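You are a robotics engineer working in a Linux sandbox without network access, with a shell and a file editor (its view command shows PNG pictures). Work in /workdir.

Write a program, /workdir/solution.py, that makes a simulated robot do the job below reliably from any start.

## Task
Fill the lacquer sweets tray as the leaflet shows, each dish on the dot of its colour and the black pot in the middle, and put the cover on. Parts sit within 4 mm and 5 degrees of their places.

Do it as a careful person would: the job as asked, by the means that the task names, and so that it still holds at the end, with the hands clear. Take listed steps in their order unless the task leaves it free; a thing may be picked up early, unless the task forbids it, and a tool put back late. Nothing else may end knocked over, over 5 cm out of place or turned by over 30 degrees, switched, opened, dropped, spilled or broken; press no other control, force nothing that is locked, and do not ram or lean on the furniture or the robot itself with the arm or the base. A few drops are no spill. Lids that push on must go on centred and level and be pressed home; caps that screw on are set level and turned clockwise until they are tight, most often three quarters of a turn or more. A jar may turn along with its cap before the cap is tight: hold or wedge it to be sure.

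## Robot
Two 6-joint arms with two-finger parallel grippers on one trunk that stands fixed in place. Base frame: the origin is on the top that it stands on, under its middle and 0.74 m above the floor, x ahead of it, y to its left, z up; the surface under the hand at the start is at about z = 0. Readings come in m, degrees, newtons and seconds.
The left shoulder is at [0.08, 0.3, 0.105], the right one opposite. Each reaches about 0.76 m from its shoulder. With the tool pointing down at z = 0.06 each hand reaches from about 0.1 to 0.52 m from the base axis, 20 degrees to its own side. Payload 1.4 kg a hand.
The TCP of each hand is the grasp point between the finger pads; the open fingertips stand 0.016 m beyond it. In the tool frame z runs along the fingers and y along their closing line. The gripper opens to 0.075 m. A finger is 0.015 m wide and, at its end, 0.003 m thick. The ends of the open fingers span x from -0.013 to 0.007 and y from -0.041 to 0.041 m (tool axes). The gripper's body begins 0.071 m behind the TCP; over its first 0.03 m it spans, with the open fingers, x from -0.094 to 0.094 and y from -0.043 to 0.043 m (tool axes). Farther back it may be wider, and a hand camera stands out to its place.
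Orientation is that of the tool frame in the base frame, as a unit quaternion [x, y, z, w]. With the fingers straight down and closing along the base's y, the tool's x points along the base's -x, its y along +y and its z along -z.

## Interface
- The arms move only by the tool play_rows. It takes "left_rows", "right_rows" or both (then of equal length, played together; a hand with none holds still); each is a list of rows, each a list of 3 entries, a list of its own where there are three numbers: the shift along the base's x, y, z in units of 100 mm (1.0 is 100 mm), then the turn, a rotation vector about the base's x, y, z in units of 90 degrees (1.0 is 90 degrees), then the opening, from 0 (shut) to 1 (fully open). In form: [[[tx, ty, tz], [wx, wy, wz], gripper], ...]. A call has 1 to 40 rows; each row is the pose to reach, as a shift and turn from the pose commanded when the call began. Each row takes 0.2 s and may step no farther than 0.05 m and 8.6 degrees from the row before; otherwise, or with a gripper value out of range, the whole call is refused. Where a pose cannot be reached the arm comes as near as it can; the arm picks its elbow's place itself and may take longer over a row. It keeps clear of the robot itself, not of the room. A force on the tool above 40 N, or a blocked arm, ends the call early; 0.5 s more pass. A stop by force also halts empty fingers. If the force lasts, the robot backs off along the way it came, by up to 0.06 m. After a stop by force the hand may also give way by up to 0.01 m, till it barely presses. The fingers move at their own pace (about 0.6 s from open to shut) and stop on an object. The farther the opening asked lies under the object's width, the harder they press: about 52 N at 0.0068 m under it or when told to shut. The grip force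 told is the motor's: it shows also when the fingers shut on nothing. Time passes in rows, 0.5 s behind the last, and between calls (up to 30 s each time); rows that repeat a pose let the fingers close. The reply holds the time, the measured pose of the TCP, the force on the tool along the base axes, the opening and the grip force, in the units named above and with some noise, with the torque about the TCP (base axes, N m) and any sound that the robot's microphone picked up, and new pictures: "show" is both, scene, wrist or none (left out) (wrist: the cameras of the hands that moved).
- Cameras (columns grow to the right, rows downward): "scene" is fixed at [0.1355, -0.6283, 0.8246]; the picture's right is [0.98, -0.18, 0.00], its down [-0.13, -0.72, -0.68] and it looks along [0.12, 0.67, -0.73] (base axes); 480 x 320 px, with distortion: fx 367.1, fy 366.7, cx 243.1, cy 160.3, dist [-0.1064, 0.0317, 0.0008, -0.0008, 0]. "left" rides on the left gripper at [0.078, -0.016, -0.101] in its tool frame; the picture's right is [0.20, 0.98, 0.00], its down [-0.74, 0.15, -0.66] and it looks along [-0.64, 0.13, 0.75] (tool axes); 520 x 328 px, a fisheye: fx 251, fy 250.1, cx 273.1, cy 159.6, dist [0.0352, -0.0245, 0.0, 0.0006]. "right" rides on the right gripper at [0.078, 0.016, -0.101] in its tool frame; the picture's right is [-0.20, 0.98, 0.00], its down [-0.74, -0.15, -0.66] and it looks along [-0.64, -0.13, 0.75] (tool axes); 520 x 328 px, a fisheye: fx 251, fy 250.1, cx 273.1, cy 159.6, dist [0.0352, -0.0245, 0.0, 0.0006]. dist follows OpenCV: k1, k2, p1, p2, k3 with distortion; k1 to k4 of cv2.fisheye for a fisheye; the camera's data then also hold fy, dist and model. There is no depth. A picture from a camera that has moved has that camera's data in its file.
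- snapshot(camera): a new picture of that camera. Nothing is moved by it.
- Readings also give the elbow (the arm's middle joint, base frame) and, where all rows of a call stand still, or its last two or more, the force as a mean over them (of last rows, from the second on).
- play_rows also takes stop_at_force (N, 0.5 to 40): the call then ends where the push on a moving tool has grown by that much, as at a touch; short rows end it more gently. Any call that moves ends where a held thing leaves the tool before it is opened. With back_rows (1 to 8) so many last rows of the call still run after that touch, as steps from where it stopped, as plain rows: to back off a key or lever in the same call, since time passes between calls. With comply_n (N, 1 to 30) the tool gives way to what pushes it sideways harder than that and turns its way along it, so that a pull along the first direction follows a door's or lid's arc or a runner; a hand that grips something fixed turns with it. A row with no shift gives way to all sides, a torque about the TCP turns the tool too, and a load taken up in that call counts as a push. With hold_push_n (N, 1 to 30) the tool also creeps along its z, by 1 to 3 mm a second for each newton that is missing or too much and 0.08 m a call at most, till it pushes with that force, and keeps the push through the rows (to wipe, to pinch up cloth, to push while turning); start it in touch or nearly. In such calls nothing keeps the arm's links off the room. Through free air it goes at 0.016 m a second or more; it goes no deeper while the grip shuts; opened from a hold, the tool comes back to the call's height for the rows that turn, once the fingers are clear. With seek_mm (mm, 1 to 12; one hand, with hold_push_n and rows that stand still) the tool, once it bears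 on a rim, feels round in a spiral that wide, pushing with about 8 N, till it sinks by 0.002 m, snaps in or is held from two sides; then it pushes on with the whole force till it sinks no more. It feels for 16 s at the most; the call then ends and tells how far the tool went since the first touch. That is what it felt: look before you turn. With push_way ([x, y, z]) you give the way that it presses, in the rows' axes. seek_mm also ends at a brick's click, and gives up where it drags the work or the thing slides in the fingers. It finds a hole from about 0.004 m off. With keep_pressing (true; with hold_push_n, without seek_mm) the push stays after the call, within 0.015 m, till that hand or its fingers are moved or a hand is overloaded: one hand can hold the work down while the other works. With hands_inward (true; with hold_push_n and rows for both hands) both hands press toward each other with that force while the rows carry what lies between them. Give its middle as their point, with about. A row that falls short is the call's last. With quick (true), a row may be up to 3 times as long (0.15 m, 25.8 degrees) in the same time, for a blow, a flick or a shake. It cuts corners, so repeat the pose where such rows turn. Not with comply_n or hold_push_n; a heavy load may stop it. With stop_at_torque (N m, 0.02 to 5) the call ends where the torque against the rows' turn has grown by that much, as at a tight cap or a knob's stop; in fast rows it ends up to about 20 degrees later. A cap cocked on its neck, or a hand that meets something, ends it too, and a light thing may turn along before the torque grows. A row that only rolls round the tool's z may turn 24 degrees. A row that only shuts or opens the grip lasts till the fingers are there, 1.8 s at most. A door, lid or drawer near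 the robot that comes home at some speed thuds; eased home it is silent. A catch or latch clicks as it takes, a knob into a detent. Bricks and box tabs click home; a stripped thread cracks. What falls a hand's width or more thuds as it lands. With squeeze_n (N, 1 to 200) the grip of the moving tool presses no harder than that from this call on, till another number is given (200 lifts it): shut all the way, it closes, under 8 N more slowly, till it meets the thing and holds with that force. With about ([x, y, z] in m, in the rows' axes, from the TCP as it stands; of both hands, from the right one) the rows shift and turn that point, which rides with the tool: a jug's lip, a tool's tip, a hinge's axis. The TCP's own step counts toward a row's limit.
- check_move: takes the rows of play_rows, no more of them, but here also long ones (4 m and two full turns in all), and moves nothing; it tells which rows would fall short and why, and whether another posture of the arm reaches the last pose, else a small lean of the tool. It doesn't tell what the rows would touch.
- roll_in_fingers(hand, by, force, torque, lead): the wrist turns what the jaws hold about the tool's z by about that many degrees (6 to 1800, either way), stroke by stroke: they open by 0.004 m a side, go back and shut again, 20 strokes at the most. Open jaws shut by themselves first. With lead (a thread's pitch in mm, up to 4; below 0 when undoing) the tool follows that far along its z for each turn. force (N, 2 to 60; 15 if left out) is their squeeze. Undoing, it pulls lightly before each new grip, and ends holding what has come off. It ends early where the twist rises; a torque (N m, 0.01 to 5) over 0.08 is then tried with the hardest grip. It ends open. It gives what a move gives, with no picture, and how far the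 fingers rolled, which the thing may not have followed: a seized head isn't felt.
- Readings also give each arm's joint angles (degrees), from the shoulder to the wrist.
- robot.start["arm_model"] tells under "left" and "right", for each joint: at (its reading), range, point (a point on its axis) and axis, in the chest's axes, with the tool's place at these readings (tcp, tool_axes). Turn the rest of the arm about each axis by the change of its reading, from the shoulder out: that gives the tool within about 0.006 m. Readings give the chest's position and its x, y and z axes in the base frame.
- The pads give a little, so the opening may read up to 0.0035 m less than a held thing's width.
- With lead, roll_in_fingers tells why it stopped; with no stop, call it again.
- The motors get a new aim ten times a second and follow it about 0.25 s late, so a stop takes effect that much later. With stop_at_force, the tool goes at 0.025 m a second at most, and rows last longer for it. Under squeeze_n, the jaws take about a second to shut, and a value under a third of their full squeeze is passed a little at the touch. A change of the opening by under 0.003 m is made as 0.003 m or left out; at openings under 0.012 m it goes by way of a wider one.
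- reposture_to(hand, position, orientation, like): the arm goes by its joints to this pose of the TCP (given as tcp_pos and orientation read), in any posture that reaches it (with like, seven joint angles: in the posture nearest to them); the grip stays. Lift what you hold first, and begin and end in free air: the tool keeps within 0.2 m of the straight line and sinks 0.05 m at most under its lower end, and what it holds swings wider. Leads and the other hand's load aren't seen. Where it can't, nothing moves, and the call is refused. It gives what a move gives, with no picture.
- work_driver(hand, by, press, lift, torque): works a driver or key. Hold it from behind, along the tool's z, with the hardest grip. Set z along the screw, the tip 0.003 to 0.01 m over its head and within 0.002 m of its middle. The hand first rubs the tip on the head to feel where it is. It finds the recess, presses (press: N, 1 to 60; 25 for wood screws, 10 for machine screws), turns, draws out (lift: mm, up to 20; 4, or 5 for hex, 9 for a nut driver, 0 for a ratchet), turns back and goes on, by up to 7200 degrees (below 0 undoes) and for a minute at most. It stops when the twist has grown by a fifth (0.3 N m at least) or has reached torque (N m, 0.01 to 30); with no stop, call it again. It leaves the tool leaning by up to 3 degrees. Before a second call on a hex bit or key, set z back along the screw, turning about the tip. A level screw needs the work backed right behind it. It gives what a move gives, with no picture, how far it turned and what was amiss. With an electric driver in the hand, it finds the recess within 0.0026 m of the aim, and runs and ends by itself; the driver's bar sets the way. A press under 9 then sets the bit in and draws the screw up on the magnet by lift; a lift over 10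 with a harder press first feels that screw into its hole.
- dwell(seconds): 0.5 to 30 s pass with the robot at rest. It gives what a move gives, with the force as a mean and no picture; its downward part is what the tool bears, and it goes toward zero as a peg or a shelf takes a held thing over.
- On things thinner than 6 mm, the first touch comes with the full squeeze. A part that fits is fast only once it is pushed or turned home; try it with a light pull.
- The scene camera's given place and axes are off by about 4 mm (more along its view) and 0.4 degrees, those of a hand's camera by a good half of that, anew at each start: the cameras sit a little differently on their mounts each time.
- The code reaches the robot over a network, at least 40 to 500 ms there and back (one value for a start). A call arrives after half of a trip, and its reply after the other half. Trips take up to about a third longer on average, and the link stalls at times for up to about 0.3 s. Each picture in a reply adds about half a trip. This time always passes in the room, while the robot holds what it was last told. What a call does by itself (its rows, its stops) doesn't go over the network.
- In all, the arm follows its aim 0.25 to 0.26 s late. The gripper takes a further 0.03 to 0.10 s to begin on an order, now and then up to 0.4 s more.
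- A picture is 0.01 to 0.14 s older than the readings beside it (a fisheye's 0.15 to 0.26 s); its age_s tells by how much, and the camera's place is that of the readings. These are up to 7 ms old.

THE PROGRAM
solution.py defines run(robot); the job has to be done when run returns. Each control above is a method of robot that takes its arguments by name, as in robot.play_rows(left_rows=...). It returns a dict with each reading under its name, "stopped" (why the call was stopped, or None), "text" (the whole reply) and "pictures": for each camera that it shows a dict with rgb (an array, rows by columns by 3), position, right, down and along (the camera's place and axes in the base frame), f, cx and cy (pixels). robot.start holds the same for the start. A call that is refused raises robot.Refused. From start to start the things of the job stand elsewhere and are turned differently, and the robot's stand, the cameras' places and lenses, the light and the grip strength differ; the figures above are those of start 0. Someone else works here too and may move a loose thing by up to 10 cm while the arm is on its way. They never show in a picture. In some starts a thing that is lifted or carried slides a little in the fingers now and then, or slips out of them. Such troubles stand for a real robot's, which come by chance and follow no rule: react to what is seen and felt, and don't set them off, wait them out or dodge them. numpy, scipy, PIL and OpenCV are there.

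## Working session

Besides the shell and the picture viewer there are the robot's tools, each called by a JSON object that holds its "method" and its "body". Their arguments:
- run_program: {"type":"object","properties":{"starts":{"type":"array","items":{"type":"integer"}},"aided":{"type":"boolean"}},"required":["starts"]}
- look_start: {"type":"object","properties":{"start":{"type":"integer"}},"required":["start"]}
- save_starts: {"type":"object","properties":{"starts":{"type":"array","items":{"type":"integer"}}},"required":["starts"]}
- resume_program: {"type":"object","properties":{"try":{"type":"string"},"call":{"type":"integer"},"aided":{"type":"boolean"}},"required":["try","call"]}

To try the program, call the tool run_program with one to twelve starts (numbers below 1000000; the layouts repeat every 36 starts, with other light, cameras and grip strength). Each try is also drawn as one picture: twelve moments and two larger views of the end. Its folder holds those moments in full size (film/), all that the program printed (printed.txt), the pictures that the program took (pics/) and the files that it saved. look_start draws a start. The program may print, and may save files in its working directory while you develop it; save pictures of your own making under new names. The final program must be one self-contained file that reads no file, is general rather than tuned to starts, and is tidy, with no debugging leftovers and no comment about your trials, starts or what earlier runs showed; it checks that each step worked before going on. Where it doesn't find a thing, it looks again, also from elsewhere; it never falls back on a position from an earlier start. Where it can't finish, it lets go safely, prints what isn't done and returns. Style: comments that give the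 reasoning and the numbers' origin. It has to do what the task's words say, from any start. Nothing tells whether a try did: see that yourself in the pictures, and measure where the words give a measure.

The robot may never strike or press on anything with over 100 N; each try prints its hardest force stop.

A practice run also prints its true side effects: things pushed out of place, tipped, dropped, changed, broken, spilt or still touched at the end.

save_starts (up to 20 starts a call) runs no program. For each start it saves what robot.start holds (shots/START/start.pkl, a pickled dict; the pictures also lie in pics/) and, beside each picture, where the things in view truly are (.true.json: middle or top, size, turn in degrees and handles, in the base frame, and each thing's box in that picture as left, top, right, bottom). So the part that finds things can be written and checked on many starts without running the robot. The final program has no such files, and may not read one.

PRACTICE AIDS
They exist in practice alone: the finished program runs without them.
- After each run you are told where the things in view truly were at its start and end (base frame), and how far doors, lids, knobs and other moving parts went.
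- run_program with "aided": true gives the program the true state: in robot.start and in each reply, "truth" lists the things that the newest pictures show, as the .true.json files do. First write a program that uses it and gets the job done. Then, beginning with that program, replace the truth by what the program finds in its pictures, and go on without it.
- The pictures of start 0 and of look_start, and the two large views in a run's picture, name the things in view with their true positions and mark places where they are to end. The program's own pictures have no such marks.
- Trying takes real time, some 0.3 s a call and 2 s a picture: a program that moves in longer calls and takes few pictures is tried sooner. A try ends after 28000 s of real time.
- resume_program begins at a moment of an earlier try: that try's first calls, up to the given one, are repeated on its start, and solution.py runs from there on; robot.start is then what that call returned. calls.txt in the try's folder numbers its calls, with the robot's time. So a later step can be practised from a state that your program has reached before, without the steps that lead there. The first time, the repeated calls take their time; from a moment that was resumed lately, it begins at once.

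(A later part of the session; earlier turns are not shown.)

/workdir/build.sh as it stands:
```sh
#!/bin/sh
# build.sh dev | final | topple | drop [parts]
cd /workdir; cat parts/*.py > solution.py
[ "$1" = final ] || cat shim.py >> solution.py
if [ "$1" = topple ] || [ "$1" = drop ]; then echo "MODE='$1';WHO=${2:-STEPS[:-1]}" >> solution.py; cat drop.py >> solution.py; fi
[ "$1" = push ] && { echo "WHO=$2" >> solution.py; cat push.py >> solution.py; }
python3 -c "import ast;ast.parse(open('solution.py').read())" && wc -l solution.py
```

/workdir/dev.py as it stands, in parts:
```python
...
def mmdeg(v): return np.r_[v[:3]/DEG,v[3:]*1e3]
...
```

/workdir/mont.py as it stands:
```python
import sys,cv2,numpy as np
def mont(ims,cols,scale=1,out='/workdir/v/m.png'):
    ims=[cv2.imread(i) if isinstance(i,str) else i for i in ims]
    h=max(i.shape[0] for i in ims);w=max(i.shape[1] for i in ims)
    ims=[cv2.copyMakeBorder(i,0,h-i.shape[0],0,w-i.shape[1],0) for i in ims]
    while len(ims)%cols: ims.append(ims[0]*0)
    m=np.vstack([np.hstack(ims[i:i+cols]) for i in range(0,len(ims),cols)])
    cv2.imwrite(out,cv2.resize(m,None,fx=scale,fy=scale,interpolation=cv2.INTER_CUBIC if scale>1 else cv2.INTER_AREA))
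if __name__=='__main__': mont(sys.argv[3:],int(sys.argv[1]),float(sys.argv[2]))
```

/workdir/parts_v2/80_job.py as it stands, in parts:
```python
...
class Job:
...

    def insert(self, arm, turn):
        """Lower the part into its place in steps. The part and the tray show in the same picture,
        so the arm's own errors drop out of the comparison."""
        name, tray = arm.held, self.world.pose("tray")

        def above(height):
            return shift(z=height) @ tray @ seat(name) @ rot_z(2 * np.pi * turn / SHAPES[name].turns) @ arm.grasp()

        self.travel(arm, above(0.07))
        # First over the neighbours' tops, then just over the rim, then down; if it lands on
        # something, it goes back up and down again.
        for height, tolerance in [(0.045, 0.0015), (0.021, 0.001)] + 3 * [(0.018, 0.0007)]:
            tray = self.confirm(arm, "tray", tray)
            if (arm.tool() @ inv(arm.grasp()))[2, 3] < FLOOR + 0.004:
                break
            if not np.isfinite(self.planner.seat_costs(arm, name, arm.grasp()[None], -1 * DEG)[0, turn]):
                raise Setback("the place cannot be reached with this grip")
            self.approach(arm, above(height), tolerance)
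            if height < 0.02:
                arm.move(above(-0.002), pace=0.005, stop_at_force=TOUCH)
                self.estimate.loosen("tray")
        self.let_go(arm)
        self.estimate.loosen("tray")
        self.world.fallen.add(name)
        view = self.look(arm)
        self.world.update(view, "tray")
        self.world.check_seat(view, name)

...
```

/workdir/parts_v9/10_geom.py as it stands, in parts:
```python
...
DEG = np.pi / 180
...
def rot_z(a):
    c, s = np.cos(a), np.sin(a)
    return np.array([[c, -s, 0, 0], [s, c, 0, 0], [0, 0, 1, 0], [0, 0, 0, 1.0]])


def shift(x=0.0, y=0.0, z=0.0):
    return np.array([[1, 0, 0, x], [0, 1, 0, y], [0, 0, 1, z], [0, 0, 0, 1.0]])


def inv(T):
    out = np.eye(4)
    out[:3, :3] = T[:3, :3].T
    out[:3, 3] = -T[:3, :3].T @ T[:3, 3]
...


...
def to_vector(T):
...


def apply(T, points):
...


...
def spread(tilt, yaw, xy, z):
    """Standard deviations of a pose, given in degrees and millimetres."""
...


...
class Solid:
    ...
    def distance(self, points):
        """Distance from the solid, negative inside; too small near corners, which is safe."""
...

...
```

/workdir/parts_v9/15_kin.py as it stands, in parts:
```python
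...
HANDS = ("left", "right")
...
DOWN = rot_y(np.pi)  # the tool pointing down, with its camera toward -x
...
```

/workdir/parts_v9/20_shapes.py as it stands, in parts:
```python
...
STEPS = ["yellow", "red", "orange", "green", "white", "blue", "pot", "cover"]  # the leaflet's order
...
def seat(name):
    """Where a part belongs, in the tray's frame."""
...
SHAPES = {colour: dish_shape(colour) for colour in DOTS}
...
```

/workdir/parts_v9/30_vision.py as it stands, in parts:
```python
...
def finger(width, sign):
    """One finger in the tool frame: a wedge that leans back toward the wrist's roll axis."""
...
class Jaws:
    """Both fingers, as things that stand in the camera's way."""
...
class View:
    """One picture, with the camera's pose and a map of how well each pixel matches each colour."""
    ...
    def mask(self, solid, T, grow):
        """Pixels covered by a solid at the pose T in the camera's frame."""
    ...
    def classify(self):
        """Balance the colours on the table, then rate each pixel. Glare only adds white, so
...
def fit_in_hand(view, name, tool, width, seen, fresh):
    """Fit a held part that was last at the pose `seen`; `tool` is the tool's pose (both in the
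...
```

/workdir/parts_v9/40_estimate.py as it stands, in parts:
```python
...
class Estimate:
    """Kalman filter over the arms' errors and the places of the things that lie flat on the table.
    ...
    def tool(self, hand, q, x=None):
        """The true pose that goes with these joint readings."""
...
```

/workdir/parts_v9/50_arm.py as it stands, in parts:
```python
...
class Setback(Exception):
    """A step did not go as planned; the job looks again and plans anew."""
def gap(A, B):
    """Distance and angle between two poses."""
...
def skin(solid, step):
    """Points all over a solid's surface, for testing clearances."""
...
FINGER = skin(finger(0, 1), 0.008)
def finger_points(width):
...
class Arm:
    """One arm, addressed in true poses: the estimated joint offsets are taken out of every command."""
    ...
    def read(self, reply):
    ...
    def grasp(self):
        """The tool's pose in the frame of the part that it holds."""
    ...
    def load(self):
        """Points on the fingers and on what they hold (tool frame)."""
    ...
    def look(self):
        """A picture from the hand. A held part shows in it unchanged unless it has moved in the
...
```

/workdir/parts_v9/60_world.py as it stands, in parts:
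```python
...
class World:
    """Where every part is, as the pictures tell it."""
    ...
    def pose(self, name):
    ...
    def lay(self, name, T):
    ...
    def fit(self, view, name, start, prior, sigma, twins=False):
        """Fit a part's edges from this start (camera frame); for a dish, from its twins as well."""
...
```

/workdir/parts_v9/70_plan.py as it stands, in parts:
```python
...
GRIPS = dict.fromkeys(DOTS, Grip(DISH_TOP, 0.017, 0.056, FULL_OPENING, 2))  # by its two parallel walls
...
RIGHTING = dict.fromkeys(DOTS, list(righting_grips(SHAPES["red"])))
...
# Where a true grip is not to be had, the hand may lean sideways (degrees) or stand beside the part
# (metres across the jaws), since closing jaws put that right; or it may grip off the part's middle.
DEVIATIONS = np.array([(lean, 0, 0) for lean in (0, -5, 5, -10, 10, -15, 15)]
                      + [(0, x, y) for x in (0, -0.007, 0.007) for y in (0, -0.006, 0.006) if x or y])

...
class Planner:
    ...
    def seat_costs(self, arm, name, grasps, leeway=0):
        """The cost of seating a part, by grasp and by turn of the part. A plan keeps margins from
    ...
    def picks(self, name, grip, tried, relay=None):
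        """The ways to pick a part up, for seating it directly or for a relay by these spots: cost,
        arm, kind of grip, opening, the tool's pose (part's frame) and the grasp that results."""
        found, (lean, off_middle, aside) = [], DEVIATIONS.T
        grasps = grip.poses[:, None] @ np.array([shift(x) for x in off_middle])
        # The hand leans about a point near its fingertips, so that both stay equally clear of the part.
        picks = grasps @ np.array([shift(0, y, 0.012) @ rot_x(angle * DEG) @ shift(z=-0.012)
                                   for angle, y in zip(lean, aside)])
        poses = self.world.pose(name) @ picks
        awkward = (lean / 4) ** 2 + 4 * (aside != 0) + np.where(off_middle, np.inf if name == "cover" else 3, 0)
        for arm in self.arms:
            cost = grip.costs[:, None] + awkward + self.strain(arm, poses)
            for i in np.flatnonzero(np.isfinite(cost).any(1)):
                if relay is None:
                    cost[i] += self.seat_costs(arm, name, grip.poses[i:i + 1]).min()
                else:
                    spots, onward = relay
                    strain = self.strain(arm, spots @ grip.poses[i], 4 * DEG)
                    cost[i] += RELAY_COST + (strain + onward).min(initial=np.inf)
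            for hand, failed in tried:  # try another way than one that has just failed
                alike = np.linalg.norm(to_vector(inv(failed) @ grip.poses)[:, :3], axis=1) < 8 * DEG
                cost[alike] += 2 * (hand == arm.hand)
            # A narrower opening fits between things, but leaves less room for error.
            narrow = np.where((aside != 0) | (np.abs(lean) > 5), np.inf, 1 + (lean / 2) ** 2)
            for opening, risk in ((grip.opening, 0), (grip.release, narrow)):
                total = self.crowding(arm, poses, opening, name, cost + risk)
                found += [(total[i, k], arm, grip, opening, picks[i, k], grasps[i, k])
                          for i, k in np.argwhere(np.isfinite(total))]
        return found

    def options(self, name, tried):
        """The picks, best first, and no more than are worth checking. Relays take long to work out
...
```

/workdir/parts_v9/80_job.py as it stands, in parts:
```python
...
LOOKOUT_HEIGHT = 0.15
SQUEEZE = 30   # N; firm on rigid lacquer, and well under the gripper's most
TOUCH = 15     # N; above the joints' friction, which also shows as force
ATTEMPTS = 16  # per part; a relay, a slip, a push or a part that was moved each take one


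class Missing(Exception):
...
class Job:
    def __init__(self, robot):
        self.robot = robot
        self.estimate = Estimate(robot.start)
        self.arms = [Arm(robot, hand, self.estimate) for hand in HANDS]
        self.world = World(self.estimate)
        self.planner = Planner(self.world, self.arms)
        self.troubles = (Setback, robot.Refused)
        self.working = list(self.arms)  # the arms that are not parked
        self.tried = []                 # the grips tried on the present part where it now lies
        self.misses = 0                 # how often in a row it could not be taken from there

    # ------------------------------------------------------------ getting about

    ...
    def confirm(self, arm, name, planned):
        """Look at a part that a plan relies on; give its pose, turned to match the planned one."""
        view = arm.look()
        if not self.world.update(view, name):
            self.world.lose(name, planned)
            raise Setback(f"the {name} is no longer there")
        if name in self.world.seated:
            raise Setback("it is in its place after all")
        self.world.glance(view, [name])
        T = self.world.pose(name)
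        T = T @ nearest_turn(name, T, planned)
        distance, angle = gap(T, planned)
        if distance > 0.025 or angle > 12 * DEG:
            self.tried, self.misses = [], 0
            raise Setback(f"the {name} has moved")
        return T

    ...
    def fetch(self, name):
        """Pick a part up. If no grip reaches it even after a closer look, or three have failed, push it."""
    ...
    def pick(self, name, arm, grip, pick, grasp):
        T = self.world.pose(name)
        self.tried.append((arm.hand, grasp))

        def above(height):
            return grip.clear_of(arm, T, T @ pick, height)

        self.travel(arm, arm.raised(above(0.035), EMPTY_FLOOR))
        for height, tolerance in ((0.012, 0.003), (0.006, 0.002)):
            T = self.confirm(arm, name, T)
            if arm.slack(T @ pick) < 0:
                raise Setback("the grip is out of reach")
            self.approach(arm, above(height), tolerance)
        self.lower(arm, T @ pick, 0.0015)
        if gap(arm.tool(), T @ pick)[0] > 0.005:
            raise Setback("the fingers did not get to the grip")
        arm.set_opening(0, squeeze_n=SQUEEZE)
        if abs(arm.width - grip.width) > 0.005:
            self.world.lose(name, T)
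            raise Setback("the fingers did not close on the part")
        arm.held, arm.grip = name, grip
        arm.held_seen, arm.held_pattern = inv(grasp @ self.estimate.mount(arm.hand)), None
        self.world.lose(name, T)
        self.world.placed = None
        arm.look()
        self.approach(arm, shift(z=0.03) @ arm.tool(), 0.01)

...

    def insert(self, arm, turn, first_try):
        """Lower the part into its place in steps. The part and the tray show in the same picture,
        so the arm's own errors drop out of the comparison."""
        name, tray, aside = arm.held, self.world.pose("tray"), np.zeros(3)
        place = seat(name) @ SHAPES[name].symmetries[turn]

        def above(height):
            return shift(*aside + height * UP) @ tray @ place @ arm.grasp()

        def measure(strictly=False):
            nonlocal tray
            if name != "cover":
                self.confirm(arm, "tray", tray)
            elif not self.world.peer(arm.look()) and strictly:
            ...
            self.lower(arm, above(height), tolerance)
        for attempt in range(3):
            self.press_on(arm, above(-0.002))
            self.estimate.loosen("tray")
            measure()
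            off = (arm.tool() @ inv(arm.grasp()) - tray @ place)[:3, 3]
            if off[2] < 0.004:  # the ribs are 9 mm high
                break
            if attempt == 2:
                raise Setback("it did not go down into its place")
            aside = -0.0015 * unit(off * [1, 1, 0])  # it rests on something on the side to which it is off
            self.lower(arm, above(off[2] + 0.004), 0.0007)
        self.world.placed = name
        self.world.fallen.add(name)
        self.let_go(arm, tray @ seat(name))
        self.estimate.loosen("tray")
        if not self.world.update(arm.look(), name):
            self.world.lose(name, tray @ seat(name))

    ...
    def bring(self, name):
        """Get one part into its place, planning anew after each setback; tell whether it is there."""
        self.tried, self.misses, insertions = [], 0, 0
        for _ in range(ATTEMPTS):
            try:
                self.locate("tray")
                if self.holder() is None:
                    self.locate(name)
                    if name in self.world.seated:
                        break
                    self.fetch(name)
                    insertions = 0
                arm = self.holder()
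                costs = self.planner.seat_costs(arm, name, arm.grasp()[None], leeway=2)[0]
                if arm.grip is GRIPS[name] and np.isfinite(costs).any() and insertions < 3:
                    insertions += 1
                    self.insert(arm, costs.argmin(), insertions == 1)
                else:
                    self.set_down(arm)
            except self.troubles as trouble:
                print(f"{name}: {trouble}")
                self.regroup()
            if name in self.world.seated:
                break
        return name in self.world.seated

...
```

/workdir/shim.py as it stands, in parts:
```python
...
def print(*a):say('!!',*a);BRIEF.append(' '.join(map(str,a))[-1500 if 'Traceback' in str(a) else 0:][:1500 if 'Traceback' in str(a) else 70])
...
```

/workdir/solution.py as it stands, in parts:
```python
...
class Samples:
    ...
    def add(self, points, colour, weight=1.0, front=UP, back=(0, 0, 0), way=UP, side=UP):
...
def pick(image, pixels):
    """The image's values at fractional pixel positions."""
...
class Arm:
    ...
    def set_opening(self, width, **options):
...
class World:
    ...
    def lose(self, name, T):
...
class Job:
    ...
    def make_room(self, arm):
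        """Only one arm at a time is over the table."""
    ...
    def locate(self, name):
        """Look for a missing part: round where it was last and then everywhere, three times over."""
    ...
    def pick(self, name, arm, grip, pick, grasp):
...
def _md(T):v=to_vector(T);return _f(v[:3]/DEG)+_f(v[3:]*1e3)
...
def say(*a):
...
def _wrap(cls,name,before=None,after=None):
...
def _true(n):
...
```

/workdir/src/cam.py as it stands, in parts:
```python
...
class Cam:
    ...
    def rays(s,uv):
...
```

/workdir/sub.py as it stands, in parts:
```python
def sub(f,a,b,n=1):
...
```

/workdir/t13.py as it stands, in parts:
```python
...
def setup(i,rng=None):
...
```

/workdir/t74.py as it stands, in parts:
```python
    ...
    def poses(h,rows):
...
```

View /workdir/v7200.png

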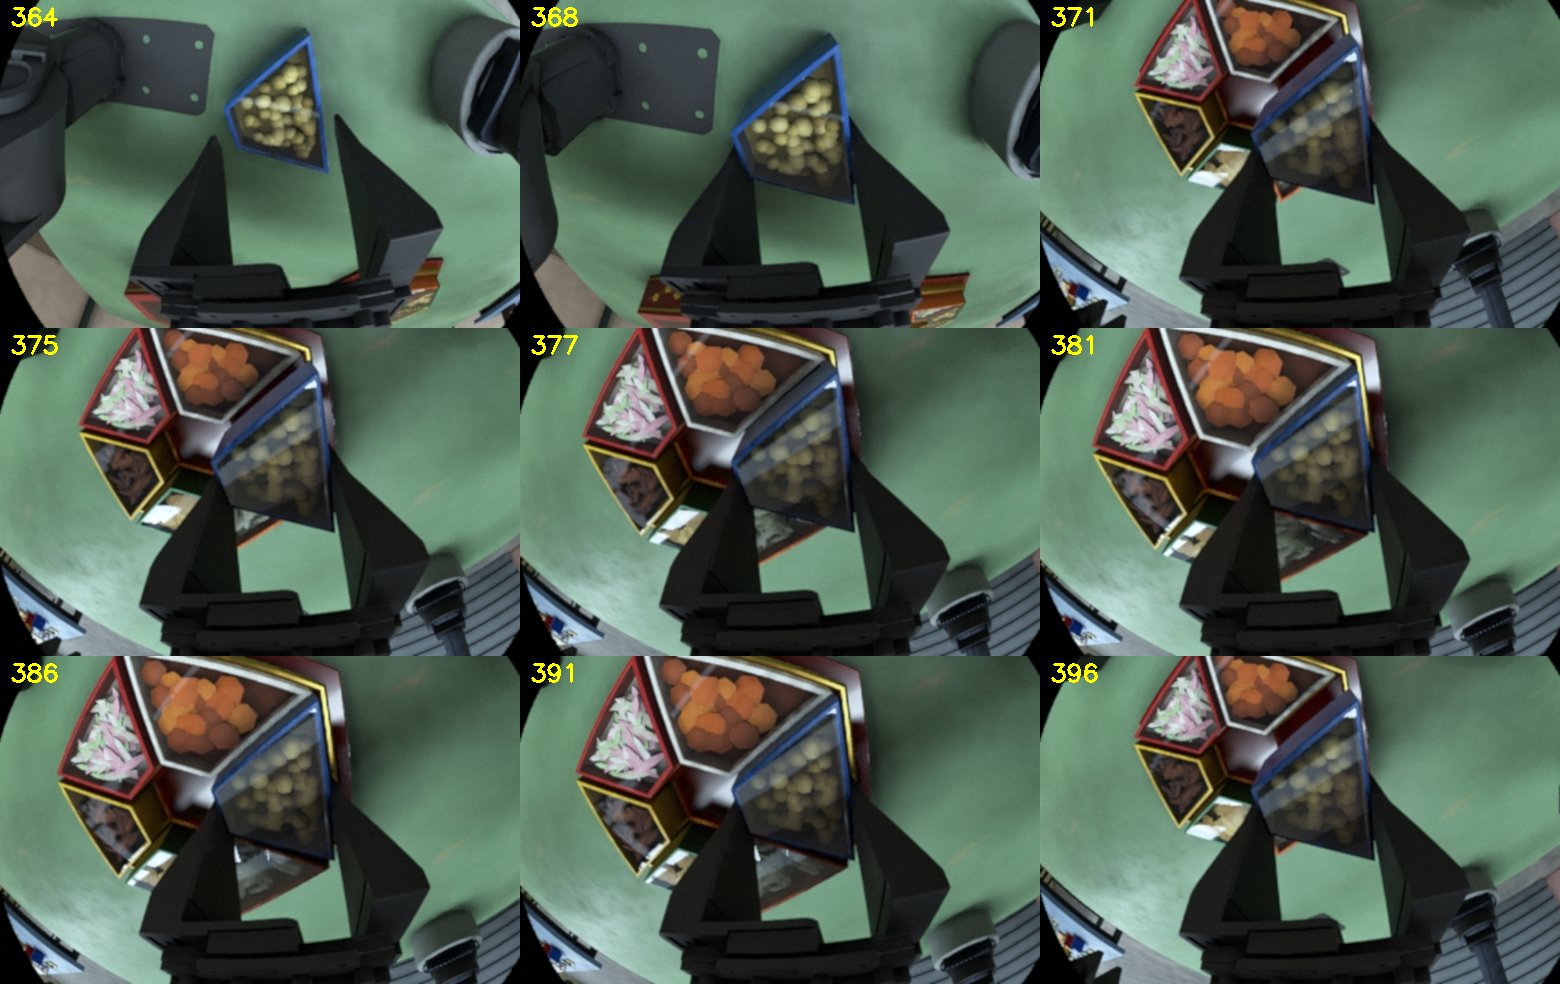

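```bash
cd /workdir && cat dev.py | head -40; cat runs/034_start7200/pics/368_right.json; cat > t80.py <<'E'
exec(open('dev.py').read())
import json
d='runs/034_start7200/pics/'
def pic(n,h='right'):
    j=json.load(open(d+'%03d_%s.json'%(n,h)));j['rgb']=cv2.imread(d+'%03d_%s.png'%(n,h))[...,::-1].copy();return j
st=pickle.load(open('runs/035_start7200/log.pkl','rb'))[0][2]
for h in HANDS: st['pictures'][h]=pic(0,h)
est=Estimate(st);tool=inv(est.mounts['right'])
def view(n):
    v=View(pic(n));v.open[v.rays[...,1]>.36]=0;return v.classify()
g=GRIPS['blue'];v=view(368);best=None
for k,P in enumerate(g.poses):
    if g.costs[k]>.3:continue
    for x in (0,-.007,.007):
        f=fit_in_hand(v,'blue',tool,.0556,tool@inv(P@shift(x)),True)
        if best is None or f.support>best[0].support:best=f,P,x
f,P,x=best;G=inv(inv(tool)@f.pose);print('grasp',f.support,x,md(P),md(inv(P)@G)) if 'md' in dir() else print(f.support,x,to_vector(inv(P)@G).round(4),P.round(3))
w=World(est);TR=shift(.349,.096)@rot_z(-87*DEG);w.lay('tray',TR);w.seated|={'red','yellow','green','orange','white'}
for n in (371,375,377,381,386,391,402,407,413):
    v=view(n)
    for s in Jaws(.0556).screens: v.open[v.mask(s,tool,4)]=0
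    v.open[v.mask(SHAPES['blue'].solids[0],f.pose,2)]=0;v.carried=[(SHAPES['blue'],f.pose)]
    fits=[]
    for h in np.arange(0,.075,.006):
        T=f.pose@shift(z=-h)@inv(seat('blue'));fits.append(w.fit(v,'tray',T,T,spread(2,3,6,6)))
    t=max(fits,key=lambda f:f.support*f.amount);o=to_vector(inv(t.pose@seat('blue'))@f.pose)
    pts=apply(inv(t.pose)@tool,finger_points(.0556))
    print(n,'sup %.2f'%t.support,(o[:3]/DEG).round(1),(o[3:]*1e3).round(1),{c:round(1e3*SHAPES[c].solids[0].distance(apply(inv(seat(c)),pts)).min(),1) for c in ('orange','white')})
E
python3 t80.py
```

```text
import glob,pickle,time,sys
for _f in sorted(glob.glob('/workdir/parts/*.py')): exec(compile(open(_f).read(),_f,'exec'))
from mont import mont
np.set_printoptions(precision=2,suppress=True,linewidth=170,sign=' ',floatmode='fixed')
NAME={'lacquer sweets tray':'tray','melon seed pot':'pot','lacquer cover':'cover','leaflet':'leaflet',**{c+' sweets dish':c for c in DOTS}}
ST0=pickle.load(open('/workdir/shots/0/start.pkl','rb'))
def tposes(things): return {NAME[t['name']]:shift(t['centre'][0],t['centre'][1],t['foot_top_z'][0])@rot_z(t['yaw']*DEG) for t in things if t['name'] in NAME}
def toolpose(r,h):
    T=shift(*r[h+'_tcp_pos']);T[:3,:3]=Rotation.from_quat(r[h+'_orientation']).as_matrix();return T
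def draw(view,items,s=2,gamma=.7):
    im=cv2.resize((255*np.clip(view.rgb[...,::-1]/255,0,1)**gamma).astype(np.uint8),None,fx=s,fy=s,interpolation=cv2.INTER_CUBIC)
    o=cv2.resize(view.open,None,fx=s,fy=s)>.5;im[cv2.Canny(o.astype(np.uint8)*255,1,1)>0]=(255,0,255)
    for sh,T,*c in items:
        e=sh.edges;p=apply(T,e['point']);k=(e.facing(inv(T)[:3,3])>.03)&view.shows(p,[])
        for u in view.project(p[k]): cv2.circle(im,tuple((((u+.5)*s-.5)*16).astype(int)),12,c[0] if c else (255,255,0),-1,cv2.LINE_AA,4)
    return im
def mmdeg(v): return np.r_[v[:3]/DEG,v[3:]*1e3]
def cases(d): return pickle.load(open(glob.glob('/workdir/runs/%03d_start*/cases.pkl'%d)[0] if isinstance(d,int) else '/workdir/runs/%s/cases.pkl'%d,'rb'))
def cview(c):
    v=View(c['pic']);v.pose=c['cam'];v.hand=c['hand']
    for sign in (-1,1): v.open[v.mask(finger(c['width'],sign),inv(c['mount']),4)]=0
    v.open[v.rays[...,1]>.36]=0
    return v.classify()
def cshow(c,names=('tray',),s=1.5,marks=True):
    v=cview(c);it=[(SHAPES[n],inv(v.pose)@c['poses'][n],(0,255,0)) for n in names if n in c['poses']]+([(SHAPES[c['held']],c['held_seen'])] if c['held'] else [])
    return draw(v,it if marks else [],s)
def cworld(c):
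    est=Estimate(ST0);w=World(est)
    for n,T in c['poses'].items():
        if n in c['seated']:w.seated.add(n)
        elif n in c['flat']:w.lay(n,T)
        else:w.askew[n]=T
    return w
def fs(f):return 'NONE' if f is None else 'sup %.2f amt %3.0f m %.2f'%(f.support,f.amount,f.match)
def bare(c):
    v=View(c['pic']);v.pose=c['cam'];v.hand=c['hand'];v.open[v.rays[...,1]>.36]=0;return v.classify()
def carry(c):
    v=bare(c)
    if c['held']:
        v.carried=[(SHAPES[c['held']],c['held_seen'])]
{"position": [0.0045, -0.1601, 0.1409], "right": [-0.1781, 0.9829, -0.0469], "down": [0.7836, 0.1705, 0.5975], "along": [0.5953, 0.0697, -0.8004], "f": 251.0, "cx": 273.1, "cy": 159.6, "fy": 250.1, "dist": [0.0352, -0.0245, 0.0, 0.0006], "model": "fisheye", "age_s": 0.235}0.7377983536807038 0 [-0.00  0.27 -0.00 -0.00 -0.00  0.00] [[-0.98  0.00  0.17 -0.00]
 [ 0.00  1.00  0.00  0.00]
 [-0.17  0.00 -0.98  0.04]
 [ 0.00  0.00  0.00  1.00]]
371 sup 0.71 [ 0.80 -0.70 -0.70] [-0.10 -1.20 66.70] {'orange': np.float64(46.9), 'white': np.float64(46.9)}
375 sup 0.70 [ 0.40 -0.50 -0.20] [-1.70  0.20 43.60] {'orange': np.float64(24.0), 'white': np.float64(24.0)}
377 sup 0.61 [ 0.30 -0.90 -0.20] [-1.50 -0.10 22.80] {'orange': np.float64(9.9), 'white': np.float64(10.1)}
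381 sup 0.57 [-0.30  0.40 -0.10] [-2.90 -0.80  7.30] {'orange': np.float64(4.1), 'white': np.float64(7.4)}
386 sup 0.69 [-1.50  2.70 -0.90] [-4.40 -2.90  6.50] {'orange': np.float64(3.8), 'white': np.float64(7.0)}
391 sup 0.67 [-1.30  2.00 -0.30] [-4.00 -2.60  6.70] {'orange': np.float64(3.5), 'white': np.float64(7.3)}
402 sup 0.61 [-0.40  0.30 -0.20] [-2.60 -0.10 20.60] {'orange': np.float64(9.2), 'white': np.float64(9.6)}
407 sup 0.63 [-0.70  0.90 -0.40] [-1.90 -0.60  6.60] {'orange': np.float64(3.5), 'white': np.float64(8.1)}
413 sup 0.66 [-0.60  1.30 -0.10] [-2.50 -1.30  7.30] {'orange': np.float64(4.0), 'white': np.float64(8.2)}
```

```bash
cd /workdir && cat > t81.py <<'E'
exec(open('t80.py').read().split("g=GRIPS")[0])
g=GRIPS['blue'];v=view(368);res=[]
for k,P in enumerate(g.poses):
    if g.costs[k]>.3 or P[0,0]>0:continue
    for x in (0,-.007,.007):
        f=fit_in_hand(view(368),'blue',tool,.0556,tool@inv(P@shift(x)),True);G=inv(inv(tool)@f.pose)
        print(k,x,'sup %.2f'%f.support,mmdeg(to_vector(inv(P@shift(x))@G)),'abs',mmdeg(to_vector(G@DOWN)));res.append((f,P@shift(x)))
f,P=min(res,key=lambda r:gap(inv(inv(tool)@r[0].pose),r[1])[0]+.07*gap(inv(inv(tool)@r[0].pose),r[1])[1])
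class R:
    def snapshot(s,camera):return {'pictures':{'right':pic(s.n)}}
    start=st
r=R();arm=Arm(r,'right',est);arm.held='blue';arm.width=.0556;arm.held_seen=tool@inv(P)
_f=fit_in_hand
def fit_in_hand(*a):
    f=_f(*a);print('   refit sup %.2f'%f.support);return f
for n in (368,371,375,377,381,386,391,396,399,402,407,413,417,420,423,426,429,433,440):
    r.n=n;arm.look();print(n,mmdeg(to_vector(arm.grasp()@DOWN)))
E
python3 t81.py
```

```text
14 0 sup 0.74 [-0.21 15.64 -0.08 -3.86 -0.36  3.80] abs [ 0.20  5.64  0.10  1.75 -0.36 32.90]
14 -0.007 sup 0.53 [-0.76  1.18  1.81  0.31 -0.68  2.10] abs [ 0.92 -8.81 -1.73  4.25 -0.68 35.07]
14 0.007 sup 0.50 [ 2.21  9.00  0.15 -6.51 -0.40  2.65] abs [-2.19 -0.99 -0.35 -2.73 -0.40 33.28]
16 0 sup 0.48 [ 2.60  2.47  0.22 -0.32 -0.33  2.64] abs [-2.59 -2.53 -0.34 -3.01 -0.33 32.94]
16 -0.007 sup 0.70 [ 1.48  8.28  0.25  1.73 -0.28  3.81] abs [-1.47  3.28 -0.32  2.03 -0.28 32.22]
16 0.007 sup 0.47 [ 3.81  1.42  0.45  0.58 -0.71 -2.75] abs [ -3.79  -3.58  -0.62 -11.35  -0.71  37.63]
18 0 sup 0.51 [ 0.87  1.19  0.08 -3.44 -0.30  2.12] abs [-0.87  1.19 -0.08 -0.37 -0.30 32.88]
18 -0.007 sup 0.73 [ 0.56  4.46  0.12  1.31 -0.31  2.46] abs [-0.56  4.46 -0.12  1.88 -0.31 32.54]
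18 0.007 sup 0.48 [ 2.12  0.66  0.41 -0.64 -0.95 -4.80] abs [ -2.12   0.66  -0.41 -10.17  -0.95  39.80]
20 0 sup 0.72 [-0.30  0.66 -0.16 -5.91 -0.33  1.55] abs [ 0.31  5.66  0.15  1.62 -0.33 33.14]
20 -0.007 sup 0.72 [-0.17  0.55 -0.12  0.93 -0.35  1.76] abs [ 0.18  5.55  0.11  1.76 -0.35 32.92]
20 0.007 sup 0.48 [ 0.70 -1.59  0.22 -0.98 -1.25 -5.64] abs [-0.71  3.41 -0.19 -9.63 -1.25 41.35]
22 0 sup 0.47 [-1.13 -1.87 -0.38 -3.19 -1.05 -3.17] abs [ 1.16  8.13  0.28 -2.34 -1.05 37.84]
22 -0.007 sup 0.72 [-0.97 -3.08 -0.43 -0.84 -0.43  0.50] abs [ 1.01  6.92  0.34  1.60 -0.43 33.42]
22 0.007 sup 0.49 [ 0.17 -6.07  0.05 -1.76 -1.39 -6.35] abs [ -0.18   3.93  -0.04 -10.09  -1.39  42.44]
   refit sup 0.72
368 [ 0.18  5.55  0.11  1.76 -0.35 32.92]
371 [ 0.18  5.55  0.11  1.76 -0.35 32.92]
375 [ 0.18  5.55  0.11  1.76 -0.35 32.92]
377 [ 0.18  5.55  0.11  1.76 -0.35 32.92]
381 [ 0.18  5.55  0.11  1.76 -0.35 32.92]
386 [ 0.18  5.55  0.11  1.76 -0.35 32.92]
391 [ 0.18  5.55  0.11  1.76 -0.35 32.92]
396 [ 0.18  5.55  0.11  1.76 -0.35 32.92]
399 [ 0.18  5.55  0.11  1.76 -0.35 32.92]
402 [ 0.18  5.55  0.11  1.76 -0.35 32.92]
407 [ 0.18  5.55  0.11  1.76 -0.35 32.92]
413 [ 0.18  5.55  0.11  1.76 -0.35 32.92]
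417 [ 0.18  5.55  0.11  1.76 -0.35 32.92]
420 [ 0.18  5.55  0.11  1.76 -0.35 32.92]
423 [ 0.18  5.55  0.11  1.76 -0.35 32.92]
426 [ 0.18  5.55  0.11  1.76 -0.35 32.92]
429 [ 0.18  5.55  0.11  1.76 -0.35 32.92]
433 [ 0.18  5.55  0.11  1.76 -0.35 32.92]
440 [ 0.18  5.55  0.11  1.76 -0.35 32.92]
```

```bash
cd /workdir && cat > force.py <<'E'


# ======== practice harness: pushes blue out, then takes it once with a given off-middle grip
_fe=Job.fetch;DONE=set()
def _fetch(s,n):
    if n!='blue':return _fe(s,n)
    if 'push' not in DONE:
        DONE.add('push');s.world.lose(n,s.world.pose(n));s.locate(n);s.misses=3;_fe(s,n)
    if 'grip' not in DONE:
        DONE.add('grip');g=GRIPS[n];P=g.poses[20]@shift(-.007);arm=s.arms[1]
        s.make_room(arm);arm.set_opening(.075);return s.pick(n,arm,g,P,P)
    _fe(s,n)
Job.fetch=_fetch
_wrap(Job,'confirm',after=lambda s,r,arm,n,p:n=='tray' and arm.held=='blue' and say('      orange',_true('orange'),'white',_true('white'),'grasp',_md(arm.grasp()@DOWN),'trim',_f(arm.trim/DEG)))
_br=Job.bring
Job.bring=lambda s,n:_br(s,n) if n in ('orange','white','blue') else True
E
./build.sh dev; cat force.py >> solution.py
```

```text
2141 solution.py
```

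{"method": "run_program", "body": {"starts": [7200,3024], "aided": true}}

```text
start 7200: the program ran to its end; ended at 399 s after 228 calls; force stops 0; side effects: none; picture: runs/036_start7200/film.png
truly, at the start (base frame, m): lacquer sweets tray middle [0.349, 0.096, 0.012], turned -87.0 degrees; red sweets dish middle [0.184, 0.213, 0.018], turned -88.0 degrees; yellow sweets dish middle [0.142, 0.032, 0.018], turned 138.0 degrees; green sweets dish middle [0.294, 0.319, 0.018], turned -100.0 degrees; orange sweets dish middle [0.44, 0.314, 0.018], turned -154.0 degrees; blue sweets dish middle [0.068, -0.151, 0.018], turned 24.0 degrees; white sweets dish middle [0.183, 0.416, 0.018], turned -77.0 degrees; melon seed pot middle [0.55, 0.141, 0.028], turned -99.0 degrees; lacquer cover middle [0.4, -0.198, 0.045], turned -112.0 degrees; leaflet middle [0.706, 0.05, 0.133], turned -93.0 degrees
truly, at the end (base frame, m): lacquer sweets tray middle [0.349, 0.096, 0.012], turned -87.0 degrees; red sweets dish middle [0.184, 0.213, 0.018], turned -88.0 degrees; yellow sweets dish middle [0.142, 0.032, 0.018], turned 138.0 degrees; green sweets dish middle [0.294, 0.319, 0.018], turned -100.0 degrees; orange sweets dish middle [0.292, 0.093, 0.026], turned 94.0 degrees; blue sweets dish middle [0.323, 0.045, 0.026], turned 154.0 degrees; white sweets dish middle [0.383, 0.047, 0.026], turned -147.0 degrees; melon seed pot middle [0.55, 0.141, 0.028], turned -99.0 degrees; lacquer cover middle [0.4, -0.198, 0.045], turned -112.0 degrees
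blue: no grip reached it where it stood
blue: it did not go down into its place
blue: it did not go down into its place
blue: it did not go down into its place
Not in place: yellow, red, green, pot, cover
cpu 49 real 624

start 3024: the program ran to its end; ended at 432 s after 227 calls; force stops 0; side effects: none; picture: runs/036_start3024/film.png
truly, at the start (base frame, m): lacquer sweets tray middle [0.349, 0.096, 0.012], turned -87.0 degrees; red sweets dish middle [0.184, 0.213, 0.018], turned -88.0 degrees; yellow sweets dish middle [0.142, 0.032, 0.018], turned 138.0 degrees; green sweets dish middle [0.294, 0.319, 0.018], turned -100.0 degrees; orange sweets dish middle [0.44, 0.314, 0.018], turned -154.0 degrees; blue sweets dish middle [0.068, -0.151, 0.018], turned 24.0 degrees; white sweets dish middle [0.183, 0.416, 0.018], turned -77.0 degrees; melon seed pot middle [0.55, 0.141, 0.028], turned -99.0 degrees; lacquer cover middle [0.4, -0.198, 0.045], turned -112.0 degrees; leaflet middle [0.706, 0.05, 0.133], turned -93.0 degrees
truly, at the end (base frame, m): lacquer sweets tray middle [0.349, 0.096, 0.012], turned -87.0 degrees; red sweets dish middle [0.184, 0.213, 0.018], turned -88.0 degrees; yellow sweets dish middle [0.142, 0.032, 0.018], turned 138.0 degrees; green sweets dish middle [0.294, 0.319, 0.018], turned -100.0 degrees; orange sweets dish middle [0.292, 0.093, 0.026], turned 94.0 degrees; blue sweets dish middle [0.323, 0.044, 0.026], turned 153.0 degrees; white sweets dish middle [0.383, 0.048, 0.026], turned -147.0 degrees; melon seed pot middle [0.55, 0.141, 0.028], turned -99.0 degrees; lacquer cover middle [0.4, -0.198, 0.045], turned -112.0 degrees
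blue: no grip reached it where it stood
blue: it did not go down into its place
blue: it did not go down into its place
blue: it did not go down into its place
Not in place: yellow, red, green, pot, cover
cpu 50 real 689
```

```bash
cd /workdir; awk '/== insert blue/{f=1} f' runs/036_start7200/diag.txt | grep -v "glance\|track tray" | cut -c1-230 | head -34
```

```text
109   225 == insert blue
111   230    held vs seat [  0.9  -0.1  -0.2][ -0.9  -0.8  65.9] TRUE [ -0.9  -1.4  66.5] yaw 0 tilt 2
111   230       orange TRUE [  1.1   0.8   0.5] yaw 0 tilt 0 white TRUE [  1.2   0.6   0.5] yaw 0 tilt 0 grasp [  0.1   5.3   0.6][  2.5   0.9  35.1] trim [  0.0   0.0   0.0   0.0   0.0   0.0]
112   232    play right {'stop_at_force': 15} stopped: None width 55.5 F [  1.7   3.5  -0.6] [ -0.3  -0.2   0.2][ -0.1   0.9   2.0]
113   234    settled [  0.1  -0.2  -0.0][ -1.1  -0.9  -0.1] F [  1.9   4.6   0.6]
114   234    held vs seat [  0.1  -0.0  -0.2][ -2.0  -0.9  45.2] TRUE [ -2.7  -0.1  45.5] yaw 0 tilt 1
114   234       orange TRUE [  1.1   0.8   0.5] yaw 0 tilt 0 white TRUE [  1.2   0.6   0.5] yaw 0 tilt 0 grasp [  0.1   5.3   0.6][  2.6   0.8  35.2] trim [  0.1  -0.1  -0.2   0.0   0.2  -0.1]
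115   236    play right {'stop_at_force': 15} stopped: None width 55.5 F [  2.0   2.5   0.8] [ -0.0  -0.1   0.1][ -0.8  -0.2  -0.9]
118   240    settled [ -0.1   0.1  -0.0][ -0.7   0.7   1.1] F [  3.0   6.6   0.6]
119   240    held vs seat [  0.2  -0.0  -0.1][ -0.8   0.3  19.3] TRUE [ -1.8   0.4  19.5] yaw 0 tilt 1
119   240       orange TRUE [  1.1   0.8   0.5] yaw 0 tilt 0 white TRUE [  1.2   0.6   0.5] yaw 0 tilt 0 grasp [  0.1   5.3   0.6][  2.7   0.9  35.3] trim [ -0.1  -0.3   0.2  -0.3   0.3  -0.5]
120   241    play right {'stop_at_force': 15} stopped: None width 55.5 F [  2.8   4.4  -0.3] [ -0.2   0.0   0.1][  0.1   0.7   1.1]
122   244    settled [ -0.0  -0.0  -0.2][ -0.2  -0.4   0.2] F [  0.7   2.1  -2.1]
123   245    play right {'stop_at_force': 15} stopped: None width 55.5 F [  2.0   3.8   8.1] [  0.6   0.6  -0.2][  2.0  -1.0  -6.1]
124   245    held vs seat [ -0.6   0.6   0.2][ -1.9  -1.8   5.9] TRUE [ -2.2  -1.0   6.5] yaw 0 tilt 1
124   245       orange TRUE [  0.0  -0.1   0.5] yaw 1 tilt 1 white TRUE [  1.2   0.6   0.5] yaw 0 tilt 0 grasp [  0.0   5.3   0.6][  2.7   0.9  35.3] trim [ -0.1  -0.4   0.1  -0.3   0.3  -0.5]
125   247    play right {'stop_at_force': 15} stopped: None width 55.5 F [  0.2  -0.2  -3.7] [  0.4   0.6  -0.3][  1.4  -0.9  -0.1]
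128   251    settled [ -0.1  -0.3  -0.2][ -0.4  -0.3  -1.3] F [ -0.6  -0.3   0.7]
129   252    play right {'stop_at_force': 15} stopped: None width 55.5 F [ -1.0  -0.8   9.8] [  0.6   0.6   0.1][  2.4  -1.5  -7.3]
130   252    held vs seat [ -0.5   0.7  -0.1][ -2.7  -1.2   6.6] TRUE [ -3.6  -0.5   6.5] yaw 0 tilt 2
130   252       orange TRUE [ -0.0  -1.1  -0.5] yaw 1 tilt 4 white TRUE [  1.2   0.6   0.5] yaw 0 tilt 0 grasp [  0.0   5.3   0.6][  2.7   0.8  35.2] trim [  0.0   0.1  -0.2   0.2  -0.0   0.1]
131   254    play right {'stop_at_force': 15} stopped: None width 55.5 F [ -4.2  -6.7  -1.4] [  0.0   0.4  -0.0][  1.3  -0.2  -0.3]
133   257    settled [  0.1  -0.1  -0.1][ -0.5  -0.1   0.1] F [  3.3   4.8   1.1]
134   258    play right {'stop_at_force': 15} stopped: None width 55.5 F [ -3.4  -5.6   9.1] [  0.7   0.9   0.3][  3.5  -1.2  -8.1]
135   258    held vs seat [ -0.7   1.0  -0.4][ -3.2  -1.3   7.4] TRUE [ -3.6  -0.5   6.5] yaw 0 tilt 2
135   258       orange TRUE [ -0.1  -2.1  -0.5] yaw 2 tilt 5 white TRUE [  1.2   0.6   0.5] yaw 0 tilt 0 grasp [  0.0   5.3   0.6][  2.7   0.8  35.2] trim [  0.1   0.2  -0.4   0.6  -0.2   0.3]
135   258 !! blue: it did not go down into its place
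136   260 == insert blue
138   262    held vs seat [  0.4  -0.2   0.2][  1.0  -0.1  68.9] TRUE [  0.9  -0.5  69.5] yaw 0 tilt 1
138   262       orange TRUE [ -0.0  -1.1   0.5] yaw 1 tilt 0 white TRUE [  1.2   0.6   0.5] yaw 0 tilt 0 grasp [ -0.0   5.3   0.6][  2.7   0.8  35.3] trim [  0.0   0.0   0.0   0.0   0.0   0.0]
139   265    play right {'stop_at_force': 15} stopped: None width 55.5 F [  3.1   6.0   0.1] [ -0.4  -0.2   0.0][ -0.4   0.6   2.3]
140   266    settled [ -0.0   0.0  -0.1][ -0.6  -0.5   0.1] F [  2.3   3.1   0.5]
141   266    held vs seat [ -0.0  -0.2  -0.2][ -1.0  -0.6  45.4] TRUE [ -2.7  -0.1  44.5] yaw 0 tilt 1
141   266       orange TRUE [ -0.0  -1.1   0.5] yaw 1 tilt 0 white TRUE [  1.2   0.6   0.5] yaw 0 tilt 0 grasp [ -0.0   5.3   0.6][  2.7   0.8  35.3] trim [  0.0  -0.3   0.1  -0.1   0.2  -0.0]
```

```bash
cd /workdir && cmp sol_final_2.py <(cat parts/*.py) && echo parts unchanged; ls -t runs | head -4; cat sub.py
```

```text
parts unchanged
036_start3024
036_start7200
035_start7200
034_start7200
def sub(f,a,b,n=1):
    f=f if '/' in f or '.' in f else __import__('glob').glob('/workdir/parts/%s*'%f)[0]
    s=open(f).read();assert s.count(a)>=1,(f,a);assert n==0 or s.count(a)==n,(f,a,s.count(a));open(f,'w').write(s.replace(a,b))
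def between(f,a,b,new):
    import glob
    f=f if '.' in f else glob.glob('/workdir/parts/%s*'%f)[0];s=open(f).read();i=s.index(a);j=s.index(b,i) if b else len(s);open(f,'w').write(s[:i]+new+s[j:])
```

```bash
cd /workdir && cat > t82.py <<'E'
exec(open('dev.py').read())
g=GRIPS['blue'];fine=skin(finger(0,1),0.001);print(len(FINGER),len(fine))
def pts(F,w):
    one=F+[0,w/2,0];return np.vstack([one,one*[1,-1,1]])
for k in range(0,len(g.poses),2):
    P=g.poses[k];o=[]
    for x in (0,-.007,.007):
        for F,w in ((FINGER,g.release),(fine,g.release),(fine,.056)):
            p=apply(seat('blue')@P@shift(x),pts(F,w))
            o.append(1e3*min(SHAPES[c].solids[0].distance(apply(inv(seat(c)),p)).min() for c in ('orange','white')))
    print('%3d'%round(to_vector(P@DOWN)[1]/DEG),np.array(o).reshape(3,3).round(1).tolist())
E
python3 t82.py
```

```text
205 12616
-45 [[3.6, 1.8, 1.4], [-0.7, -0.8, -1.5], [-0.8, -2.7, -3.4]]
-40 [[4.1, 2.6, 1.9], [0.9, 0.2, -0.0], [-0.6, -2.0, -2.7]]
-35 [[3.9, 3.2, 2.5], [2.2, 0.8, 0.7], [-0.1, -1.4, -1.9]]
-30 [[4.6, 3.6, 3.0], [1.8, 0.9, 0.8], [2.1, -0.8, -1.3]]
-25 [[5.2, 4.1, 3.3], [1.5, 1.0, 1.2], [1.2, -0.5, -1.2]]
-20 [[5.8, 4.2, 3.4], [2.0, 1.2, 1.2], [0.5, -0.5, -1.0]]
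-15 [[6.1, 4.2, 3.8], [0.3, 0.3, 0.9], [1.4, -0.2, -1.0]]
-10 [[6.2, 3.7, 3.9], [0.6, -0.2, 0.3], [2.4, 0.2, -1.0]]
 -5 [[5.8, 3.5, 3.6], [1.6, 0.0, 0.0], [1.4, -0.4, -1.3]]
  0 [[4.3, 2.6, 3.0], [1.0, -1.0, -0.9], [1.0, -0.5, -1.5]]
  5 [[3.8, 2.5, 2.5], [1.3, -1.8, -1.3], [0.2, -0.6, -1.7]]
 10 [[2.7, 2.1, 2.2], [-0.1, -1.9, -1.3], [-2.5, -2.5, -3.4]]
 15 [[1.4, 1.1, 1.1], [-1.3, -2.6, -2.4], [-3.9, -3.9, -4.8]]
 20 [[0.2, 0.2, -0.6], [-3.6, -3.9, -3.4], [-5.5, -5.5, -6.3]]
 25 [[-1.8, -1.8, -2.6], [-3.3, -4.9, -4.5], [-7.3, -7.3, -8.1]]
 30 [[-5.5, -5.5, -6.4], [-5.2, -6.2, -5.9], [-8.5, -9.2, -9.7]]
 35 [[-9.4, -9.4, -10.2], [-7.9, -7.9, -7.6], [-7.2, -10.3, -10.5]]
 40 [[-12.8, -14.7, -15.3], [-14.8, -14.8, -15.3], [-12.5, -12.5, -12.5]]
 45 [[-16.3, -16.5, -16.6], [-14.8, -18.0, -18.0], [-12.1, -12.1, -12.1]]
```

```bash
cd /workdir && cat > e18.py <<'E'
exec(open('sub.py').read())
sub('70',"""# (metres across the jaws), since closing jaws put that right; or it may grip off the part's middle.
""","""# (metres across the jaws), since closing jaws put that right; or it may grip off the part's middle.
# That last serves only for a relay: in the tray, the inner finger would bear on the next dish's corner.
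""")
sub('70',"""                    cost[i] += self.seat_costs(arm, name, grip.poses[i:i + 1]).min()
""","""                    cost[i] += np.where(off_middle, np.inf, self.seat_costs(arm, name, grip.poses[i:i + 1]).min())
""")
sub('80',"""ATTEMPTS = 16  # per part; a relay, a slip, a push or a part that was moved each take one
""","""ATTEMPTS = 16  # per part; a relay, a slip, a push or a part that was moved each take one
INSERTIONS = 3  # per grip; a tray that was moved, or was not seen, takes one
""")
sub('80',"""SQUEEZE = 30   # N;""","""SQUEEZE = 30    # N;""")
sub('80',"""TOUCH = 15     # N;""","""TOUCH = 15      # N;""")
sub('80',"""ATTEMPTS = 16  # per""","""ATTEMPTS = 16   # per""")
sub('80',"""        self.misses = 0                 # how often in a row it could not be taken from there
""","""        self.misses = 0                 # how often in a row it could not be taken from there
        self.insertions = 0             # how often the present grip may still be tried at the part's place
""")
sub('80',"""        arm.held, arm.grip = name, grip
""","""        arm.held, arm.grip = name, grip
        centred = any(np.allclose(grasp, pose) for pose in GRIPS[name].poses)
        self.insertions = INSERTIONS if centred else 0
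""")
sub('80',"""    def insert(self, arm, turn, first_try):""","""    def insert(self, arm, turn):""")
sub('80',"""        place = seat(name) @ SHAPES[name].symmetries[turn]
""","""        place, first_try = seat(name) @ SHAPES[name].symmetries[turn], self.insertions == INSERTIONS
        self.insertions -= 1
""")
sub('80',"""            if attempt == 2:
                raise Setback("it did not go down into its place")
""","""            if attempt == 2:
                self.insertions = 0  # it needs another grip
                raise Setback("it did not go down into its place")
""")
sub('80',"""        self.tried, self.misses, insertions = [], 0, 0
""","""        self.tried, self.misses = [], 0
""")
sub('80',"""                    self.fetch(name)
                    insertions = 0
""","""                    self.fetch(name)
""")
sub('80',"""                if arm.grip is GRIPS[name] and np.isfinite(costs).any() and insertions < 3:
                    insertions += 1
                    self.insert(arm, costs.argmin(), insertions == 1)
""","""                if self.insertions and np.isfinite(costs).any():
                    self.insert(arm, costs.argmin())
""")
E
python3 e18.py && ./build.sh dev && awk 'length>120{print FILENAME": "FNR}' parts/*.py
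cat > t83.py <<'E'
exec(open('t13.py').read().split("if __name__")[0])
# righting grips must never count as centred; options after the push in the tight layout
for n in STEPS:
    print(n,any(np.allclose(p,q) for g in RIGHTING[n] for p in g.poses for q in GRIPS[n].poses),end='; ')
print()
for x,y,a in ((.120,-.150,28),(.117,-.132,11)):
    w,arms,pl=setup(0);w.seated|={'yellow','red','orange','green','white'};w.lay('blue',shift(x,y)@rot_z(a*DEG))
    for o in itertools.islice(pl.options('blue',[]),4):
        print('%.1f'%o[0],o[1].hand,o[3],mmdeg(to_vector(o[4]@DOWN)),'centred',any(np.allclose(o[5],p) for p in GRIPS['blue'].poses))
E
python3 t83.py; (timeout 500 python3 t13.py $(seq 0 17) > t13c.txt 2>&1 & timeout 500 python3 t13.py $(seq 18 35) > t13d.txt 2>&1; wait); diff <(cat t13a.txt t13b.txt | cut -c1-2,8-) <(cat t13c.txt t13d.txt | cut -c1-2,8-); grep -c FAIL t13c.txt t13d.txt; wc -l t13c.txt t13d.txt
```

```text
2146 solution.py
yellow False; red False; orange False; green False; white False; blue False; pot False; cover False; 
0.4 right 0.075 [ 0.00 -0.00  0.00 -3.81  0.00 35.00] centred True
0.4 right 0.075 [ 0.00  5.00  0.00 -4.13  0.00 35.20] centred True
0.4 right 0.075 [ 0.00 -5.00  0.00 -3.55  0.00 35.55] centred True
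0.7 right 0.075 [ 0.00 10.00  0.00 -6.03  0.00 35.28] centred True
0.7 right 0.075 [ 0.00 10.00  0.00 -6.03  0.00 35.28] centred True
0.9 right 0.075 [ 0.00  5.00  0.00 -4.13  0.00 35.20] centred True
1.7 right 0.066 [ 0.00 10.00  0.00 -6.03  0.00 35.28] centred True
1.9 left 0.075 [ 38.96  -0.00 175.73   1.53  -0.00  36.46] centred True
t13c.txt:0
t13d.txt:0
  18 t13c.txt
  18 t13d.txt
  36 total
```

```bash
cd /workdir && sed -i 's/return s.pick(n,arm,g,P,P)/s.pick(n,arm,g,P,P);print("## insertions",s.insertions);s.insertions=3;return/' force.py && ./build.sh dev && cat force.py >> solution.py
```

```text
2146 solution.py
```

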